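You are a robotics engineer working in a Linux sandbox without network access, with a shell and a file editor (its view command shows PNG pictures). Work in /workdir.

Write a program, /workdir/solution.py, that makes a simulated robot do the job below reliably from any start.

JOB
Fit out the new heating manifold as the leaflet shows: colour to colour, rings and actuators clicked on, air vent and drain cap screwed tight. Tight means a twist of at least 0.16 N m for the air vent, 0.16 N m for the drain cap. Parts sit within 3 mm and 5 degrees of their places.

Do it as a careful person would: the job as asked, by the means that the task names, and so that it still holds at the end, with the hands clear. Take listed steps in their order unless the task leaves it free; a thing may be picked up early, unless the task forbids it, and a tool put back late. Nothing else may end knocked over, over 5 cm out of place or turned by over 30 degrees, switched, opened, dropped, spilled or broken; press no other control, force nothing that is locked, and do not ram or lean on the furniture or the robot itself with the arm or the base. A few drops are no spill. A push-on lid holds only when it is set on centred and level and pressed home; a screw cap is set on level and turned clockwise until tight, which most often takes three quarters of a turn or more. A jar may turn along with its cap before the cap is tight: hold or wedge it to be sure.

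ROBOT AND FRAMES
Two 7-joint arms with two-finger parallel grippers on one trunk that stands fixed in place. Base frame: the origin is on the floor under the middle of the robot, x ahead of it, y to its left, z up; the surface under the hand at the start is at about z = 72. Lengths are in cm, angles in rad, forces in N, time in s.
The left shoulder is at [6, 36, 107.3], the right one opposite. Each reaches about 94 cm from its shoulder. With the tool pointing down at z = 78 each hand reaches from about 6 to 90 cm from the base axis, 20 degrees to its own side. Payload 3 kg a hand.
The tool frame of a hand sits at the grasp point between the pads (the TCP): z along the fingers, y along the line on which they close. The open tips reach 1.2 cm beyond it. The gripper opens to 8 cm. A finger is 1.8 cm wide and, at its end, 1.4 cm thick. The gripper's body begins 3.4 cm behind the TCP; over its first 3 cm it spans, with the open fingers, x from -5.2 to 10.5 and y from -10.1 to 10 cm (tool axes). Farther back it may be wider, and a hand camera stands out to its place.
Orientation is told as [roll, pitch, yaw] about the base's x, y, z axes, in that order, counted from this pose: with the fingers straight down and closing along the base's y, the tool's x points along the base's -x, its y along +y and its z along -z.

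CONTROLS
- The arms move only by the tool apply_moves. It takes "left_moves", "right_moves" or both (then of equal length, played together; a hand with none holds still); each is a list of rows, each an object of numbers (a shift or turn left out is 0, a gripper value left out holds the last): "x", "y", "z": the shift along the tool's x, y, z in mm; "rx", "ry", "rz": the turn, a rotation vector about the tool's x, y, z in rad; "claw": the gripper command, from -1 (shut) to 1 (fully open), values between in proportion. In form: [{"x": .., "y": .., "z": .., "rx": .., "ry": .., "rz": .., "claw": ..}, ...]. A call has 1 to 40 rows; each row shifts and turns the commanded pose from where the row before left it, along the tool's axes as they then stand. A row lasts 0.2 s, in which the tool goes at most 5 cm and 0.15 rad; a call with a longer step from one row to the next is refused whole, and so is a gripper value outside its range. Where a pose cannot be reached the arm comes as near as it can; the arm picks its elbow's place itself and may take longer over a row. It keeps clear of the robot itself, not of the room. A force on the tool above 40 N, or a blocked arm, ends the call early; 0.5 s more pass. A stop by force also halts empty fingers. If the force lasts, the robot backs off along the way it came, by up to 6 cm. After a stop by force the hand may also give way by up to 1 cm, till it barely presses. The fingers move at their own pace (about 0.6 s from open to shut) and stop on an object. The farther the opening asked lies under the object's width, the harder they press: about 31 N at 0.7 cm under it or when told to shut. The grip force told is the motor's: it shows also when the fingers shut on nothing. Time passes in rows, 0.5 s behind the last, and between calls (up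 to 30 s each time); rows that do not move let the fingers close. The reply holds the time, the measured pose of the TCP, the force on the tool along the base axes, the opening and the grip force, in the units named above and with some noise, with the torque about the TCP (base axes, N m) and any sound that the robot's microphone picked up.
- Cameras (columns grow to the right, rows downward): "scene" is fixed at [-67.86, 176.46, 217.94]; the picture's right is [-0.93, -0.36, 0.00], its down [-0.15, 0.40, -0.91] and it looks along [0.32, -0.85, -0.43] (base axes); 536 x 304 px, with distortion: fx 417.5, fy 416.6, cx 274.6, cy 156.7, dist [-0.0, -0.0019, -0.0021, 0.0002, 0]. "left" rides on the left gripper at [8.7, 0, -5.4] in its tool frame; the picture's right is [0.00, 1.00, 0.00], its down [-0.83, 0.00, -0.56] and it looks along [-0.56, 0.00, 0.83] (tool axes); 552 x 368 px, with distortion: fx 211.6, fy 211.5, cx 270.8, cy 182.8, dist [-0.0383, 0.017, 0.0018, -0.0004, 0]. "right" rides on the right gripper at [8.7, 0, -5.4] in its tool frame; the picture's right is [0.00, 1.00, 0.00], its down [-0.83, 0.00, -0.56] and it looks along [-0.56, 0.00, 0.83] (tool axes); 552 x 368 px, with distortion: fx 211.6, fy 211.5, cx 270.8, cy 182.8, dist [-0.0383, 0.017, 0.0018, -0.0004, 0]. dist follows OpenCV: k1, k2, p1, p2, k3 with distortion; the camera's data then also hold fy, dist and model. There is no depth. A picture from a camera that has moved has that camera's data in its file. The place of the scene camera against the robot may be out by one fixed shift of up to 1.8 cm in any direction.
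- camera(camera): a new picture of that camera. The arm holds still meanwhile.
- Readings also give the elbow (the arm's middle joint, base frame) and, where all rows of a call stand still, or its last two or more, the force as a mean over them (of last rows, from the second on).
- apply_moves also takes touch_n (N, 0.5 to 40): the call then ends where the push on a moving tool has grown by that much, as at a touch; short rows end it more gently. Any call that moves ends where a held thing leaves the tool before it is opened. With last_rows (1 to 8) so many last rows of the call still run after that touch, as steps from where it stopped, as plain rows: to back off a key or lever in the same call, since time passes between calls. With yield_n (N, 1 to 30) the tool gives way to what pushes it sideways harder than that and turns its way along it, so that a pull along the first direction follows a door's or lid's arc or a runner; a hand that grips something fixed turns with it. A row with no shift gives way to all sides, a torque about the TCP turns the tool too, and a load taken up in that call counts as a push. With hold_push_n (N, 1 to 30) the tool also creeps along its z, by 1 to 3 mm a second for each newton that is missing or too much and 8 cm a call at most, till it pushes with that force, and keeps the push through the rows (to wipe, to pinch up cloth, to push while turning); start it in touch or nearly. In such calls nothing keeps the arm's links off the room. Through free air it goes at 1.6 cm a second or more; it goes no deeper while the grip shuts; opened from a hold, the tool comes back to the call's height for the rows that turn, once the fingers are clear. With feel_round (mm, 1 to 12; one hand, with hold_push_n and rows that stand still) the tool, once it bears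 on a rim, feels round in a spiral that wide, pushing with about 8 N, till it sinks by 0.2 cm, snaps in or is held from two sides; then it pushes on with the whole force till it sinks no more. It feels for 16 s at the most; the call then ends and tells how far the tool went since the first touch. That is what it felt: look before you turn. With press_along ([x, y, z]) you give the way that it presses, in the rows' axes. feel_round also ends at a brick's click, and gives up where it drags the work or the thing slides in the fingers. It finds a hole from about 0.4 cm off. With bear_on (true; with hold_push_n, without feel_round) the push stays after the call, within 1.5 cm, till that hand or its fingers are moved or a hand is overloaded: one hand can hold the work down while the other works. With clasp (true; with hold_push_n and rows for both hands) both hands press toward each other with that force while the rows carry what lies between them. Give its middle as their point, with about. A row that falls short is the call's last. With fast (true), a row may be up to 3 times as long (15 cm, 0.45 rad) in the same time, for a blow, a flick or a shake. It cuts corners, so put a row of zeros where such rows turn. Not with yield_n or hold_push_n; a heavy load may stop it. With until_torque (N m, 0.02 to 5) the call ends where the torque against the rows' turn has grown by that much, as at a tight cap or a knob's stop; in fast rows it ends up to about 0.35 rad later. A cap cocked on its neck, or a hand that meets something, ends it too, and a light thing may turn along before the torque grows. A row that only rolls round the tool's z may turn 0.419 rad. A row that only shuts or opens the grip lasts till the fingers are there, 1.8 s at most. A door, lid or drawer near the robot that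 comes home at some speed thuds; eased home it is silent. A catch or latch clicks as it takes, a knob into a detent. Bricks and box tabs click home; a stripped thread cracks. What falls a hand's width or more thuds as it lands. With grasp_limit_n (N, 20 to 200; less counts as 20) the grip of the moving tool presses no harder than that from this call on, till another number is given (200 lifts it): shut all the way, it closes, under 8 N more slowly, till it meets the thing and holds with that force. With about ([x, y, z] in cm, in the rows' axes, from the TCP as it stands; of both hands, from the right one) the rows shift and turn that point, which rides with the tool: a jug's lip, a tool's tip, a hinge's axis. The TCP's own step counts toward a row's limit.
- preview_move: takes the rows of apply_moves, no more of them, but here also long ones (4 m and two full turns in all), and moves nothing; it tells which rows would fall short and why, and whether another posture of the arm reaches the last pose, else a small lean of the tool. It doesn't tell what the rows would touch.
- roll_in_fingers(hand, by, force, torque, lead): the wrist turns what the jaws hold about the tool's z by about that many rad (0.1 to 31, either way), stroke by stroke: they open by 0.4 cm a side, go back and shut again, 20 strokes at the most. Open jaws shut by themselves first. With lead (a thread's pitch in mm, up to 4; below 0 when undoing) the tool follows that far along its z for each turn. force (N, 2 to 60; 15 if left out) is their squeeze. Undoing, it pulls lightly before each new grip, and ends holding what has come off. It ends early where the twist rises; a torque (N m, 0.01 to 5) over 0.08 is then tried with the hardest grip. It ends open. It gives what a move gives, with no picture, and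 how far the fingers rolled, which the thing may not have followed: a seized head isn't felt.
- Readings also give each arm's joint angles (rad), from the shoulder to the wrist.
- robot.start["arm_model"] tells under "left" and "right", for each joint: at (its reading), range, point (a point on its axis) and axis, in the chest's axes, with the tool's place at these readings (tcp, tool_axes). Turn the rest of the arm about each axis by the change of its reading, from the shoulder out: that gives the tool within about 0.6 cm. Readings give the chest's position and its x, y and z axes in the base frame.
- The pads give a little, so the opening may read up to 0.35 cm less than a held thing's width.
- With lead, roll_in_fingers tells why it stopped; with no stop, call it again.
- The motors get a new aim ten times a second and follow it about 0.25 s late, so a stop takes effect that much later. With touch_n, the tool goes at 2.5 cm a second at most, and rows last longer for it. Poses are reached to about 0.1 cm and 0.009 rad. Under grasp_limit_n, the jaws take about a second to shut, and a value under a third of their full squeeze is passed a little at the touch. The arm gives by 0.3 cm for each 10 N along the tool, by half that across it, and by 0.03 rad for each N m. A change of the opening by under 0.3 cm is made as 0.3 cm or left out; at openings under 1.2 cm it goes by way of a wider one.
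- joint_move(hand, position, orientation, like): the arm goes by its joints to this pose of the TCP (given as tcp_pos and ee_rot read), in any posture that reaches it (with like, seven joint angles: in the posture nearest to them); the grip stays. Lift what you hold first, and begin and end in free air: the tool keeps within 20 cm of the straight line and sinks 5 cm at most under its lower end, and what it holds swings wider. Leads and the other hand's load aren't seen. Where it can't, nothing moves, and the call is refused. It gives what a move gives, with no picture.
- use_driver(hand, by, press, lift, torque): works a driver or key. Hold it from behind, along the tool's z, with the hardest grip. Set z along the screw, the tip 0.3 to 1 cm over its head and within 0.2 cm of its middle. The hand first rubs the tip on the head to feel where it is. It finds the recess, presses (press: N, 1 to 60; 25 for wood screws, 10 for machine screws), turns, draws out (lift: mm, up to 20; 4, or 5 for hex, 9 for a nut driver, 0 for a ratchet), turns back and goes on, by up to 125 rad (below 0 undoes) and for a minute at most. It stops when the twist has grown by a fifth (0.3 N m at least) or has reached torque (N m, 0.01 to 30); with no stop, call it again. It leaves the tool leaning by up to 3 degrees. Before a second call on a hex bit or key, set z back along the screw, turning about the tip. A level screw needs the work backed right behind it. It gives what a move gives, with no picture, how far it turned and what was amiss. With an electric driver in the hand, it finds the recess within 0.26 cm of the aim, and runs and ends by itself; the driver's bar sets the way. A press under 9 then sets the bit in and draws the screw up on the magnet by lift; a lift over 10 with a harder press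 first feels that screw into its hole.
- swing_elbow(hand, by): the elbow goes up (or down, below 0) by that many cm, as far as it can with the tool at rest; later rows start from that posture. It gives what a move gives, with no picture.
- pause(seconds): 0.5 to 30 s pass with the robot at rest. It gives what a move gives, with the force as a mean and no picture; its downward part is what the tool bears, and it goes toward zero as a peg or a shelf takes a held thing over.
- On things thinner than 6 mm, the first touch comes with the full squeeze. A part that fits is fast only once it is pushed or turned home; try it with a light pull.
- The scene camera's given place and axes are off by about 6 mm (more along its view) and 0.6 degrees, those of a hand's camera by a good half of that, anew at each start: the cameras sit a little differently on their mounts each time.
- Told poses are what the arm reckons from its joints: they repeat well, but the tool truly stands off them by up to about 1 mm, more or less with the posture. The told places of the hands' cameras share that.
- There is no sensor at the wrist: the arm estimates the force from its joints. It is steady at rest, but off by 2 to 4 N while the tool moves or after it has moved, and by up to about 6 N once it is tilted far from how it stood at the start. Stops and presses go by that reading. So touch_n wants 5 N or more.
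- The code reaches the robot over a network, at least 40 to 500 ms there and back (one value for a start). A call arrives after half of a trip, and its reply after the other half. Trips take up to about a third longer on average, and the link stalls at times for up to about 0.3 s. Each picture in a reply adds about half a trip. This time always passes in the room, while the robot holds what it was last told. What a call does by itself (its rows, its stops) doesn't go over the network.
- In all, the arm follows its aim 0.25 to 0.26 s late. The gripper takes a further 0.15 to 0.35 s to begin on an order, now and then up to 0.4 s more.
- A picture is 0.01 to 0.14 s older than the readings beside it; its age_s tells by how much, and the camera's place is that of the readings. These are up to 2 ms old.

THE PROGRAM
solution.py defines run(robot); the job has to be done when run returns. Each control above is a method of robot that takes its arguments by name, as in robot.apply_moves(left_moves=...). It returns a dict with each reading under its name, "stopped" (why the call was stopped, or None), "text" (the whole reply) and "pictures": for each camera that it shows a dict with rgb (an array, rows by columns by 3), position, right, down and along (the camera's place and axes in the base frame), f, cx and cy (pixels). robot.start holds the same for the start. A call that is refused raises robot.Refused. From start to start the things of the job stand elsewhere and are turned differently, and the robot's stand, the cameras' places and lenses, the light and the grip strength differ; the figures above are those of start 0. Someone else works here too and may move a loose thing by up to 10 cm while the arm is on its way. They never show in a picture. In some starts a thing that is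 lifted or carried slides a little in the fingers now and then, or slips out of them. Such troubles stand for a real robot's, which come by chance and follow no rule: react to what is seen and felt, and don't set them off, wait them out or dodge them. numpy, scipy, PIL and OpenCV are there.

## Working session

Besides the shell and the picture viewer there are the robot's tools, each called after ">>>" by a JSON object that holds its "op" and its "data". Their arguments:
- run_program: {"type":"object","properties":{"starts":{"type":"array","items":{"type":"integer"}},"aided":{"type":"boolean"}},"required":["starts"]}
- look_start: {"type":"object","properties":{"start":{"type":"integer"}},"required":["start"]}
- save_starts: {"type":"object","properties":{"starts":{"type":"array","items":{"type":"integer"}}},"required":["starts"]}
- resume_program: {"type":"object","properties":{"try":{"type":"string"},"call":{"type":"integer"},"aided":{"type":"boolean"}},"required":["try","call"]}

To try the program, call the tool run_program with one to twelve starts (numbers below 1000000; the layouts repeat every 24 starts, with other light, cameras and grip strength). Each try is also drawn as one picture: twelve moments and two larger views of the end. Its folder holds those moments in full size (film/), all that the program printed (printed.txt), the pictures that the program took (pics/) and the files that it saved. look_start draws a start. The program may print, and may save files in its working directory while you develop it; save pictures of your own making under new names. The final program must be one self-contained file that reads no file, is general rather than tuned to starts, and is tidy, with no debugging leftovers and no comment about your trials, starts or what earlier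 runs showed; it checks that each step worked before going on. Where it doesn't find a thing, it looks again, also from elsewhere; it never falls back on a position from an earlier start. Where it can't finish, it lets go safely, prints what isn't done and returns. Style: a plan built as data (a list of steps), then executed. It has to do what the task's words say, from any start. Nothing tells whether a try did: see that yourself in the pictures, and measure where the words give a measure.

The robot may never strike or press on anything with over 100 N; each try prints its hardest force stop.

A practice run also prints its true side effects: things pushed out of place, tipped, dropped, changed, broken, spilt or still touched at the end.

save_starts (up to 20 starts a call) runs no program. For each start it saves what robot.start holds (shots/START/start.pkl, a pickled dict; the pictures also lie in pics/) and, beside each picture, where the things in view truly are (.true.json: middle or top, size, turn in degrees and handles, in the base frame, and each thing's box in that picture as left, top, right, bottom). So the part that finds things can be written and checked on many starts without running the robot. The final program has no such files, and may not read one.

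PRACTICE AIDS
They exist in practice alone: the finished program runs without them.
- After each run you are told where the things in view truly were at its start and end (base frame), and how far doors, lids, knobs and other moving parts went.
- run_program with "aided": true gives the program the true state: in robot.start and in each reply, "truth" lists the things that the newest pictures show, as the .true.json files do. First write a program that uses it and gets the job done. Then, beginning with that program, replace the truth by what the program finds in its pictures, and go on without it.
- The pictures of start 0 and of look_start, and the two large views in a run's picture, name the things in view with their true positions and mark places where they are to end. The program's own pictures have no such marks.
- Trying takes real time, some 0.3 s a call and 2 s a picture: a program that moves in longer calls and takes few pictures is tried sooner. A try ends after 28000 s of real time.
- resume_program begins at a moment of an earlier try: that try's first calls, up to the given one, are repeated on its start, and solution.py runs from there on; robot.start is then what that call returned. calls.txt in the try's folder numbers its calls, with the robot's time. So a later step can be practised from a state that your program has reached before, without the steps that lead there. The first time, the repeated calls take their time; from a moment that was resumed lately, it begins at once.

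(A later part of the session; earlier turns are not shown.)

View /workdir/runs/030_start20/film.png

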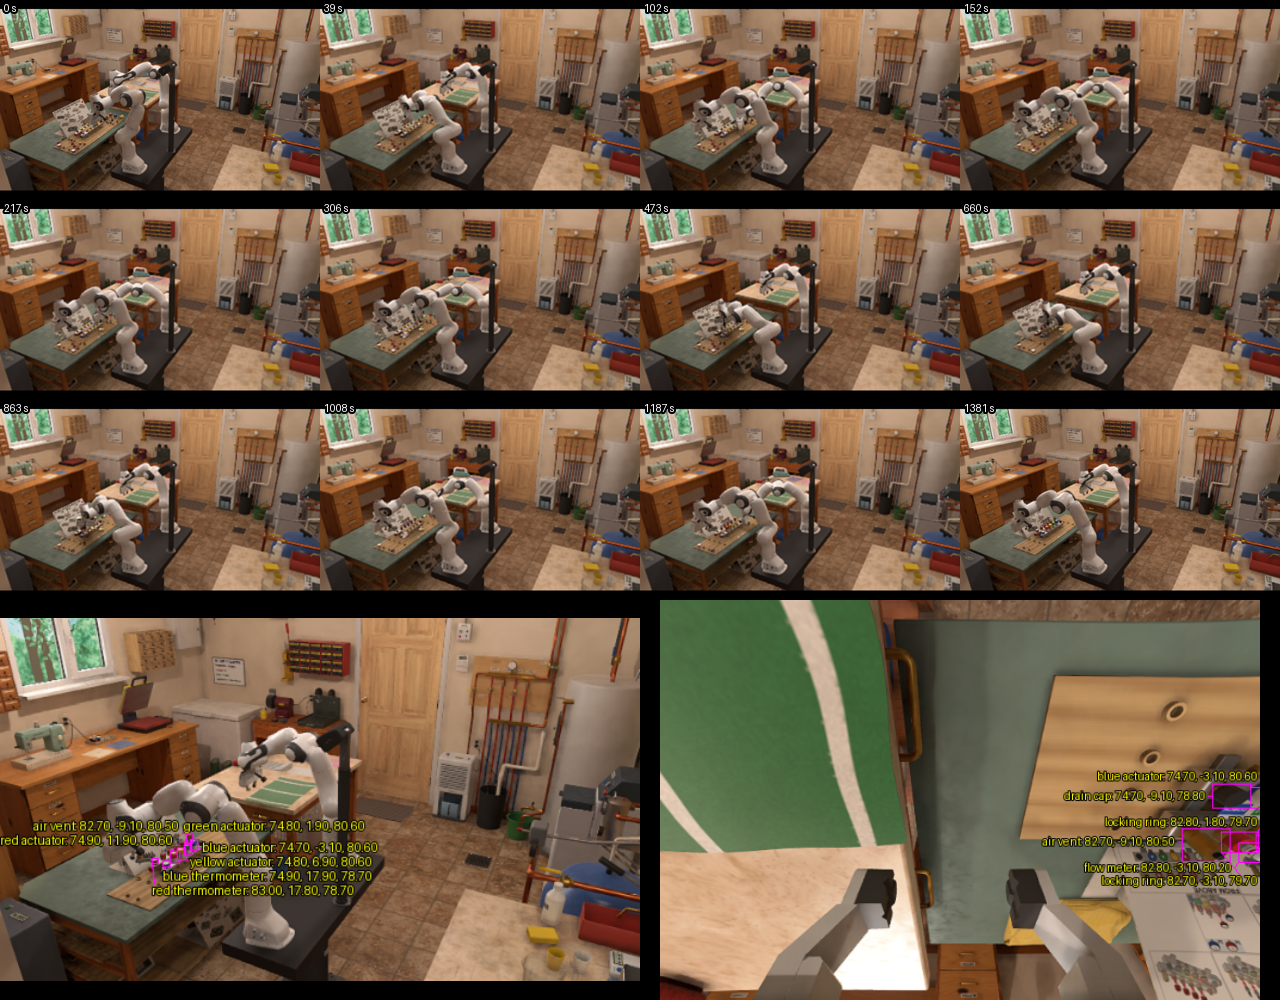

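```bash
cd /workdir && ls && wc -l src/*.py solution.py && ls runs | tail -15
```

```text
dev
pics
runs
shots
solution.py
src
start0
tmp
   160 src/a_solids.py
   149 src/b_models.py
   232 src/c_vision.py
   228 src/d_world.py
   366 src/e_planner.py
   129 src/f_arm.py
   472 src/g_fitter.py
  1736 solution.py
  3472 total
029_start82
029_start83
029_start88
030_start20
030_start21
030_start22
030_start23
030_start84
030_start85
030_start86
030_start87
030_start89
030_start90
030_start91
030_start96
```

```bash
cd /workdir && cat src/e_planner.py
```

```text
# ---------------------------------------------------------------- choosing grips

SIGNS = {"right": -1, "left": 1}
DOWN = np.diag([-1.0, 1.0, -1.0])                       # tool axes with the fingers straight down
UPPER_ARM, FOREARM, FOREARM_KINK, TOOL_LENGTH, WRIST_OFFSET = 32.65, 39.25, 0.21, 20.7, 8.8
ROLL_MIDDLE, ROLL_RANGE = 0.78, 2.55                    # of the last joint, counted away from the arm's side
SPINS = np.array([pose(axes=turn(UP * angle)) for angle in np.radians(np.arange(0, 360, 15))])
CELL, CORNER, CELLS = 0.15, np.array([35.0, -90.0]), np.array([560, 1200])
MARGINS = {0.15: 0, 0.3: 2.5, 0.45: 1.0, 0.75: 0.5}     # room round the hand -> cost of not having it
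SPARE_OPENING = 1.1
STROKE = 8                                              # a screwing stroke, in steps of SPINS
DETOUR = 3.0                                            # cost of setting a part down on the way
BRINK = 1.0                                             # a part that lies this near the board's edge is not safe
HOVER = 0.25                                            # planned gap under fingertips that are to bear on a part
UPRIGHT, TOP_NEAR, TOP_FAR, INVERTED = RESTS = range(4)    # ways to set a part down; the middle two are lying


def shoulder(side):
    return np.array([6, 36 * SIGNS[side], 107.3])


def bearing(side, point):
    x, y, _ = point - shoulder(side)
    return math.atan2(y, x)


def posture(side, tools):
    """For each tool pose: the wrist's centre, the reach to spare and the roll of the last joint."""
    axis = tools[..., :3, 2]
    flange = tools[..., :3, 3] - TOOL_LENGTH * axis
    inward = unit(np.cross(axis, np.cross(shoulder(side) - flange, axis)))
    wrist, middle = flange + WRIST_OFFSET * inward, -SIGNS[side] * ROLL_MIDDLE
    roll = np.arctan2((inward * tools[..., :3, 1]).sum(-1), (inward * tools[..., :3, 0]).sum(-1))
    spare = UPPER_ARM + FOREARM - np.linalg.norm(wrist - shoulder(side), axis=-1)
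    return wrist, spare, (roll - middle + np.pi) % (2 * np.pi) - np.pi + middle


def overbend(side, wrists, tools):
    """How far the wrist has to bend back past its comfortable range, with the elbow up."""
    ahead = wrists - shoulder(side)
    span, level = np.linalg.norm(ahead, axis=-1), unit(ahead * (1, 1, 0))
    corner = np.arccos(np.minimum((span ** 2 + FOREARM ** 2 - UPPER_ARM ** 2) / (2 * span * FOREARM), 1))
    forearm_dip = corner + FOREARM_KINK - np.arcsin(ahead[..., 2] / span)
    return np.maximum(forearm_dip - np.arctan2(-tools[..., 2, 2], (tools[..., :3, 2] * level).sum(-1)) - 0.3, 0)


@lru_cache(maxsize=32)
def hand_points(opening):
    """Points on the fingers and on the rest of the hand, in the tool frame."""
    solids = hand_solids(opening)
    fingers = solids["at"][:, 2] > -3.4
    return skin(solids[fingers], 0.5), skin(solids[~fingers], 1.2)


def arm_points(side, tools, opening):
    """Points on the hand and under the wrist for each tool pose, lowered by the headroom they need."""
    fingers, body = hand_points(round(opening, 1))
    points = np.r_[fingers, body] @ tools[:, :3, :3].swapaxes(1, 2) + tools[:, None, :3, 3]
    points[..., 2] -= np.r_[np.where(fingers[:, 2] > -1, 0.13, 0.3), np.full(len(body), 0.4)]
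    wrist = posture(side, tools)[0]
    ahead = unit(wrist - shoulder(side))
    across = unit(np.cross(ahead, tools[:, :3, 2]))
    grid = np.stack(np.meshgrid(np.arange(-6, 4.1, 2), np.arange(-10, 10.1, 2)), -1).reshape(-1, 2)
    return np.concatenate([points, wrist[:, None] + grid @ np.stack([ahead, across], 1) - 6.2 * UP], 1)


def relief(solids, heights=None):
    """The height of the solids as seen from above, on top of the given heights."""
    heights = np.zeros(CELLS, np.float32) if heights is None else heights.copy()
    for solid in solids:
        extent = abs(solid["axes"][:2]) @ solid["half"]
        low, high = (np.clip((solid["at"][:2] + sign * extent - CORNER) // CELL + (sign > 0), 0, CELLS).astype(int)
                     for sign in (-1, 1))
        window, eye = heights[low[0]:high[0], low[1]:high[1]], solid["at"] + 1e4 * UP
        spots = (np.argwhere(np.ones_like(window)) + low + 0.5) * CELL + CORNER
        rays = unit(np.c_[spots - eye[:2], np.full(len(spots), -1e4)])
        top = eye[2] + cast(solid[None], eye, rays)[0] * rays[:, 2]
        np.maximum(window, top.reshape(window.shape), out=window, casting="same_kind")
    return heights


def widened(heights, margin):
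    steps = np.arange(-round(margin / CELL), round(margin / CELL) + 1) * CELL
    return cv2.dilate(heights, (np.hypot(steps, steps[:, None]) < margin + CELL / 2).astype(np.uint8))


def depth(points, *reliefs):
    """How far each set of points lies under each relief at the most."""
    cells = np.clip(((points[..., :2] - CORNER) / CELL).astype(int), 0, CELLS - 1) @ (CELLS[1], 1)
    return [(heights.ravel()[cells] - points[..., 2]).max(-1) for heights in reliefs]


@dataclass(eq=False)
class Grips:
    """Ways to hold a part: tool poses in its frame and their costs."""
    tools: np.ndarray
    costs: np.ndarray
    width: float
    opening: float

    def only(self, chosen):
        return Grips(self.tools[chosen], self.costs[chosen], self.width, self.opening)


@lru_cache(maxsize=None)
def side_grips(kind, corners=False):
    """Grips across a part at any lean to its axis; with corners, also anywhere on its waist and on the pads."""
    heights = {height: 0.3 * rank for rank, height in enumerate(kind.grips)}
    pads = {(0, 0.2): 0.05, (0, 0.5): 0, (0, 0.8): 0.4}
    if corners:
        low, high = kind.waist
        heights = dict(zip(np.linspace(low + 0.35, high - 0.35, 5), (2, 1, 0.5, 1, 2))) | heights
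        pads |= {(-0.55, 0.85): 2, (0.55, 0.85): 2}
    tools, costs = zip(*[(pose(UP * height, turn((0, lean, 0)) @ DOWN) @ pose((-x, 0, -z)), first_cost + second_cost)
                         for height, first_cost in heights.items() for (x, z), second_cost in pads.items()
                         for lean in np.radians(np.arange(-180, 180, 7.5))])
    return Grips(np.array(tools), np.array(costs), kind.width, 2 * kind.girth + SPARE_OPENING)


@lru_cache(maxsize=None)
def fingertips(height=0, opening=0):
    """Poses of the hand in which its lowest edge is just over the point at that height."""
    leans = np.radians(np.arange(-45, 46, 7.5))
    tools = [pose(UP * (height + HOVER), turn((0, lean, 0)) @ DOWN) @ pose((0.9 * np.sign(lean), 0, -1.2))
             for lean in leans]
    return Grips(np.array(tools), np.zeros(len(tools)), opening, opening)


@lru_cache(maxsize=None)
def end_grips(kind):
    """Grips on a lying part's two ends."""
    tools = [pose(UP * kind.height / 2, turn(UP * lean) @ turn((way * np.pi / 2, 0, 0))) @ pose(-UP * out)
             for way in (-1, 1) for lean in np.radians((0, 7.5)) for out in (0.2, 0.5, 0.8)]
    return Grips(np.array(tools), np.full(len(tools), 3.0), kind.height, kind.height + SPARE_OPENING)


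@dataclass(eq=False)
class Transfer:
    """One carry: which hand takes which part, how, and where it leaves it."""
    cost: float
    side: str
    part: Part
    grips: Grips
    pick: np.ndarray
    place: np.ndarray
    target: np.ndarray   # the part's pose after the carry
    way: str             # fit, push, set down or drag


class Planner:
    """Finds carries that are in reach and keep the hand clear of everything but the part."""

    def __init__(self, world, refused=()):
        self.world, self.refused, self.reliefs = world, refused, {}
        walls = [box((-40, 50), (way * 61, way * 100), (0, 28), ANY) for way in (-1, 1)]
        self.fixed = relief(join([placed(join(walls), world.board),
                                  world.scene([part for part in world.parts if not part.fitted])]))

    def heights(self, without):
        """Reliefs of everything but these parts, one for each margin."""
        if without not in self.reliefs:
            loose = [part.solids for part in self.world.parts if not part.fitted and part not in without]
            heights = relief(join(loose), self.fixed)
            self.reliefs[without] = [widened(heights, margin) for margin in MARGINS]
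        return self.reliefs[without]

    def rate(self, side, tools, grips, held, without):
        """Cost of coming straight down to each tool pose, round the held part; infinite where it can't be done."""
        wrists, spare, roll = posture(side, tools)
        roll = abs(roll + SIGNS[side] * ROLL_MIDDLE)
        lean = np.arccos(np.clip(-tools[..., 2, 2], -1, 1))
        costs = ((lean / 0.6) ** 2 + 20 * tools[..., 2, 1] ** 2 + 0.05 * roll ** 2
                 + 0.6 * np.maximum(2.5 - spare, 0) + 12 * overbend(side, wrists, tools))
        possible = (spare > 0.4) & (roll < ROLL_RANGE) & (lean < 0.95) & (abs(tools[..., 2, 1]) < 0.2)
        for other_side, tool in self.refused:
            possible &= (other_side != side) | (abs(tools - tool).max((-1, -2)) > 0.3)
        costs[~possible] = np.inf
        if possible.any():
            tools, heights = tools[possible], self.heights(without)
            own, *others = depth(arm_points(side, tools, grips.opening), relief(held.solids), *heights)
            pads = hand_points(grips.width)[0] @ tools[:, :3, :3].swapaxes(1, 2) + tools[:, None, :3, 3]
            blocked = np.max([own, others[0], depth(pads, heights[0])[0] + 0.13], 0) > 0
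            costs[possible] += np.where(blocked, np.inf, list(MARGINS.values()) @ (np.array(others) > 0))
        return costs

    def approach(self, side, grips, frame, held, without, screwing=False):
        """For each grip: the cost of its best turn about the frame's axis, and that tool pose."""
        tools = frame @ SPINS[:, None] @ grips.tools
        costs = self.rate(side, tools, grips, held, without)
        if screwing:
            costs = 2 * np.max([np.roll(costs, step, 0) for step in range(STROKE + 1)], 0)
        return costs.min(0), tools[costs.argmin(0), np.arange(len(grips.costs))]

    def takes(self, side, grips, frame, held, without):
        """The grips with which the hand can take the part, at their full cost, and the tool poses."""
        costs, tools = self.approach(side, grips, frame, held, without)
        chosen = np.isfinite(costs)
        return Grips(grips.tools, grips.costs + costs, grips.width, grips.opening).only(chosen), tools[chosen]

    def carry(self, side, part, grips, picks, target, way):
        """The best transfer to the target with one of these grips, as a list of one or none."""
        screwing = way == "fit" and part.kind.fastening == "screw"
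        costs, places = self.approach(side, grips, target, Part(part.kind, target), (part,), screwing)
        costs = costs + grips.costs + 0.03 * np.linalg.norm(picks[:, :3, 3] - target[:3, 3], axis=1)
        return [Transfer(costs[best], side, part, grips.only([best]), picks[best], places[best], target, way)
                for best in np.argsort(costs)[:1] if costs[best] < np.inf]

    def levels(self, side, tools, openings, held):
        """The heights at which tool poses along a way pass well over everything, without steep ramps or dips.

        A part is carried low, so that it would not fall far; an empty hand also clears parts that are out of sight."""
        points = np.concatenate([arm_points(side, tools, opening) for opening in openings], 1)
        floor = BOARD_TOP + (1.2 if held else METER.height)
        if held:
            load = skin(placed(held.solids, np.linalg.inv(tools[0])), 0.8)
            points = np.concatenate([points, load @ tools[:, :3, :3].swapaxes(1, 2) + tools[:, None, :3, 3]], 1)
        safe = tools[:, 2, 3] + depth(points, np.maximum(widened(self.heights((held,))[-1], 0.75), floor))[0] + 0.8
        apart = np.linalg.norm(tools[:, None, :2, 3] - tools[:, :2, 3], axis=-1)
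        ramped = (safe - 0.8 * np.maximum(apart - 3, 0)).max(1)
        return np.minimum(np.maximum.accumulate(ramped), np.maximum.accumulate(ramped[::-1])[::-1]), safe[-1]

    def rim(self, part, seat):
        """How high over the seat the part's foot has to be to clear what it is to slide into or over."""
        return depth(seat[None, :3, 3], self.heights((part,))[-1])[0]

    def direct(self, part, frame, seat):
        """Transfers that take the part from the frame straight to the seat."""
        grips, held = side_grips(part.kind), Part(part.kind, frame)
        return [transfer for side in SIGNS for transfer in
                self.carry(side, part, *self.takes(side, grips, frame, held, (part,)), seat, "fit")]

    def finish(self, part, seat):
        """Transfers that fasten a part which already stands on its seat: turned by its sides or pushed on its top."""
        kind = part.kind
        grips, way = (side_grips(kind), "fit") if kind.fastening == "screw" else (fingertips(*kind.crown), "push")
        return [replace(transfer, pick=raised(transfer.place, part.pose[2, 3] - seat[2, 3]))
                for side in SIGNS for transfer in self.carry(side, part, grips, seat @ grips.tools, seat, way)]

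    def spots(self, part, middle):
        """Free places on a stretch of the board with the cost of their flaws: little room, or the table's edge near."""
        others = join([placed(MANIFOLD, self.world.manifold), placed(HOLDERS, self.world.board)]
                      + [other.solids for other in self.world.parts if other is not part])
        x, y = (axis.ravel() for axis in np.meshgrid(np.arange(-15.5, -8 if abs(middle) < 20 else 0), np.arange(-3, 4, 1.5)))
        points = within(self.world.board, np.c_[x, y + middle, 0 * x])
        room = gap(others, points + UP) - max(part.kind.radius, part.kind.height / 2)
        costs = np.maximum(3 - room, 0) + 0.3 * np.maximum(-7.5 - x, 0) + 0.03 * x + 0.01 * abs(y)
        costs[room < 1] = np.inf
        while costs.min() < np.inf:
            best = points[costs.argmin()]
            yield best, costs.min()
            costs[np.linalg.norm(points - best, axis=1) < 3.5] = np.inf

    def set_down(self, side, part, grips, picks, rest):
        """For each stretch of the board, a transfer that leaves the part there in the given way."""
        kind, transfers = part.kind, []
        tilts = {UPRIGHT: [0], INVERTED: [180]}.get(rest, dict.fromkeys((kind.side_rests[-1], 90)))
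        for middle in np.arange(-32, 33, 8) if len(picks) else ():
            for (spot, flaws), tilt in product(self.spots(part, middle), tilts):
                heading = bearing(side, spot) + np.pi * (rest == TOP_NEAR)
                target = self.world.resting(kind, spot, kind.height / 2, math.radians(tilt), heading)
                found = self.carry(side, part, grips, picks, target, "set down")
                if found:
                    transfers.append(replace(found[0], cost=found[0].cost + flaws))
                    break
        return transfers

    def ways(self, kind, frame, cramped):
        """Grips, their frame and the way in which the part is left, the most useful first.

        A lying part may be gripped askew, as the closing pads swing it into line, or by its ends unless it is hollow."""
        sides, corners = side_grips(kind), side_grips(kind, True)
        if cramped:
            sides = corners = replace(corners, opening=corners.opening - 0.45)
        axis, middle = frame[:3, 2], Part(kind, frame).middle
        yield from ((sides, frame, UPRIGHT), (corners, frame, UPRIGHT), (sides, frame, TOP_NEAR))
        if axis[2] < -0.4:
            yield from ((corners, frame, rest) for rest in (TOP_NEAR, TOP_FAR, INVERTED))
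        elif axis[2] < 0.4:
            level = nudged(frame, np.r_[0, 0, 0, np.cross(axis, -UP) * axis[2]], middle)
            holds = [(sides, frame)] if kind in ACTUATORS.values() else [(end_grips(kind), level), (sides, frame)]
            yield from ((grips, nudged(where, np.r_[0, 0, 0, UP * skew], middle), TOP_NEAR)
                        for skew in (0, 0.25, -0.25, 0.5, -0.5) for grips, where in holds)

    def aside(self, part, frame, without, cramped=False, righting=False):
        """Transfers that take the part from the frame to a free spot, as nearly upright as can be.

        With righting, only such as leave it more nearly upright than it was."""
        for grips, where, rest in self.ways(part.kind, frame, cramped):
            if righting and rest != UPRIGHT and (frame[2, 2] > -0.4 or rest == INVERTED):
                break
            held = Part(part.kind, frame)
            transfers = [transfer for side in SIGNS for transfer in
                         self.set_down(side, part, *self.takes(side, grips, where, held, without), rest)]
            if transfers:
                return transfers
        return []

    def unblock(self, part, involved=()):
        """Transfers that clear away a loose part that is in the way of taking this one."""
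        loose = tuple(other for other in self.world.parts if not other.fitted)
        for wish in sorted(self.aside(part, part.pose, loose), key=cheapest)[:1]:
            points = arm_points(wish.side, wish.pick[None], wish.grips.opening)
            for other in loose:
                if other not in involved + (part,) and depth(points, widened(relief(other.solids), 0.45))[0] > 0:
                    transfers = self.aside(other, other.pose, (other,)) or self.unblock(other, involved + (part,))
                    if transfers:
                        return transfers
        return []

    def drags(self, part):
        """Transfers that slide the part under the shut fingertips to where it can be gripped."""
        top = pose(np.r_[part.middle[:2], relief(part.solids).max()])
        scene, outside, transfers = self.world.scene([part]), skin(part.solids, 0.4), []
        for side in SIGNS:
            tools = (top @ SPINS[:, None] @ fingertips().tools).reshape(-1, 4, 4)
            costs = self.rate(side, tools, fingertips(), part, (part,))
            tools, costs = tools[costs < np.inf], costs[costs < np.inf]
            for shift in [length * spin[:3, 0] for length in (2.5, 5, 8) for spin in SPINS[::2] if len(tools)]:
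                target = pose(shift) @ part.pose
                way = np.linspace(0.2, 1, 5)[:, None] * shift
                if gap(scene, outside + way[:, None]).min() < -0.15 or np.ptp(self.world.ground(part.middle + way)):
                    continue
                total = costs + np.max([self.rate(side, pose(by) @ tools, fingertips(), part, (part,)) for by in way], 0)
                pick, cost = tools[total.argmin()], total.min() + 0.3 * np.linalg.norm(shift)
                transfers += [Transfer(cost + later.cost, side, part, fingertips(), pick, pose(shift) @ pick, target, "drag")
                              for later in (self.aside(part, target, (part,)) if cost < np.inf else ())]
        return transfers

    def secure(self):
        """Transfers that bring in parts which lie so near the board's edge that a jolt could roll them off."""
        ground = self.world.ground
        return [transfer for part in self.world.parts
                if abs(part.pose[2, 2]) < 0.05 and ground(part.middle + BRINK * SPINS[:, :3, 0]).min() < ground(part.middle)
                for transfer in self.aside(part, part.pose, (part,))]

    def onward(self, transfer, seat):
        """The least cost of bringing a part to the seat from where the transfer leaves it."""
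        part, frame = transfer.part, transfer.target
        costs = [later.cost for later in self.direct(part, frame, seat)]
        if not costs and frame[2, 2] < 0.9:
            costs = [2 * DETOUR + later.cost for later in self.aside(part, frame, (part,), righting=True)]
        return min(costs, default=30)

    def next_transfer(self, parts, seat):
        """The next carry on the cheapest way of bringing one of the parts to the seat, or None."""
        for part in parts:
            if part.stands_on(seat):
                return min(self.finish(part, seat), key=cheapest, default=None)
        urgent = self.secure()
        if urgent:
            return min(urgent, key=cheapest)
        transfers = [transfer for part in parts for transfer in self.direct(part, part.pose, seat)]
        if all(transfer.cost > DETOUR for transfer in transfers):
            for detour in sorted((detour for part in parts for detour in self.aside(part, part.pose, (part,))), key=cheapest):
                if all(transfer.cost > DETOUR + detour.cost / 2 for transfer in transfers):
                    transfers.append(replace(detour, cost=DETOUR + (detour.cost + self.onward(detour, seat)) / 2))
        for remedy in (self.unblock, lambda part: self.aside(part, part.pose, (part,), cramped=True), self.drags):
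            for part in parts:
                transfers = transfers or remedy(part)
        return min(transfers, key=cheapest, default=None)


def cheapest(transfer):
    return transfer.cost
```

```bash
cd /workdir && cat src/f_arm.py
```

```text
# ---------------------------------------------------------------- moving

class Trouble(Exception):
    """Something went wrong that a fresh look and another attempt may mend."""


def between(side, start, goal, step=3.5, count=None):
    """Tool poses from start to goal, turning the way round that the last joint allows."""
    ends = []
    for tool in (start, goal):
        axes = tool[:3, :3] @ DOWN
        yaw = math.atan2(axes[1, 0] - axes[0, 1], axes[0, 0] + axes[1, 1])
        yaw += 2 * np.pi * round((bearing(side, tool[:3, 3]) + posture(side, tool)[2] - yaw) / (2 * np.pi))
        ends.append(np.r_[tool[:3, 3], turn_vector(axes @ turn(-UP * yaw)), yaw])
    count = count or 1 + int(max(np.linalg.norm(ends[1][:3] - ends[0][:3]) / step,
                                 np.linalg.norm(ends[1][3:] - ends[0][3:]) / 0.13))
    return np.array([pose(at[:3], turn(at[3:6]) @ turn(UP * at[6]) @ DOWN) for at in np.linspace(*ends, count + 1)])


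def rows_along(tools):
    rows = []
    for before, after in zip(tools, tools[1:]):
        step = np.linalg.inv(before) @ after
        rows.append(dict(zip(("x", "y", "z", "rx", "ry", "rz"),
                             np.r_[10 * step[:3, 3], turn_vector(step[:3, :3])].tolist())))
    return rows


def claw(opening):
    return {"claw": float(np.clip(opening / 4 - 1, -1, 1))}


class Arm:
    """One arm with its gripper and camera, and its latest readings."""

    def __init__(self, robot, side):
        self.robot, self.side = robot, side
        self.heard = ""      # sounds since this was last emptied
        self.read(robot.start)
        self.camera = Camera(np.linalg.inv(self.tool) @ camera_pose(robot.start["pictures"][side]))

    def read(self, reply):
        axes = Rotation.from_euler("xyz", reply[self.side + "_ee_rot"]).as_matrix() @ DOWN
        self.tool, self.opening = pose(reply[self.side + "_tcp_pos"], axes), reply[self.side + "_gripper_width"]
        self.force, self.torque = (np.array(reply[self.side + name]) for name in ("_ft_force", "_torque"))
        self.joints, self.stopped = np.array(reply[self.side + "_joint angles"]), reply["stopped"] or ""
        self.heard += reply.get("heard") or ""

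    @property
    def downward(self):
        """Straight down, in the tool's axes."""
        return (-self.tool[2, :3]).tolist()

    @property
    def is_twisted(self):
        """Whether the elbow or the wrist has wandered far from its usual posture."""
        return abs(self.joints[2]) > 0.9 or abs(self.joints[4]) > 1.65

    def is_at(self, goal, tolerance):
        return np.linalg.norm(goal[:3, 3] - self.tool[:3, 3]) < tolerance

    def untwist(self, goal):
        """Rise to the goal's height and go there by the joints, into the usual posture, if that can be done from here."""
        self.move(raised(self.tool, goal[2, 3] - self.tool[2, 3]))
        swing, angles = -SIGNS[self.side] * bearing(self.side, goal[:3, 3]), Rotation.from_matrix(goal[:3, :3] @ DOWN)
        with suppress(self.robot.Refused):
            self.read(self.robot.joint_move(hand=self.side, position=goal[:3, 3].tolist(),
                                            orientation=angles.as_euler("xyz").tolist(),
                                            like=[swing, 0.15, 0, 2.0, 0, 1.0, swing]))

    def play(self, rows, **options):
        """Run the rows; False if they were stopped, or if the rest would start from the wrong place."""
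        for start in range(0, len(rows), 40):
            reply = self.robot.apply_moves(**{self.side + "_moves": rows[start:start + 40]}, **options)
            self.read(reply)
            if "left the tool" in self.stopped:
                raise Trouble("the part slipped out of the fingers")
            if self.stopped or rows[start + 40:] and "out of reach" in reply["text"]:
                return False
        return True

    def path(self, *goals):
        """The rows that lead through the goals; a goal given twice makes a halt."""
        tools = [self.tool]
        for goal in goals:
            tools += list(between(self.side, tools[-1], goal)[1:])
        return rows_along(tools)

    def move(self, *goals):
        return self.play(self.path(*goals))

    def trim(self, goal, tolerance=0.06):
        """Take out what the arm has fallen short of a goal in free air; False if it stays well off."""
        for _ in range(3):
            if self.is_at(goal, tolerance) or not self.move(goal):
                break
        return not self.stopped and self.is_at(goal, tolerance + 0.2)

    def shift(self, by):
        return self.play(rows_along([self.tool, pose(by) @ self.tool]))

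    def ease_to(self, goal, step=0.5, touch=9, tries=1):
        """Go straight to the goal; False if something was met. More tries go on past a touch that is not felt again."""
        for _ in range(tries):
            before = self.tool
            if self.play(rows_along(between(self.side, self.tool, goal, step)), touch_n=touch):
                return True
            if self.is_at(before, 0.3) or self.is_at(goal, 0.3):
                break
        return False

    def open(self, opening):
        return self.play([claw(opening)])

    def reaches(self, *goals):
        tools = [self.tool]
        for goal in goals:
            tools += list(between(self.side, tools[-1], goal, count=4)[1:])
        return "fall short" not in self.robot.preview_move(**{self.side + "_moves": rows_along(tools)})["text"]

    def picture(self):
        return self.robot.camera(camera=self.side)["pictures"][self.side]

    def look(self):
        self.last = self.picture()  # DEV
        return View(self.last, self.camera, self.opening)  # DEV
        return View(self.picture(), self.camera, self.opening)
```

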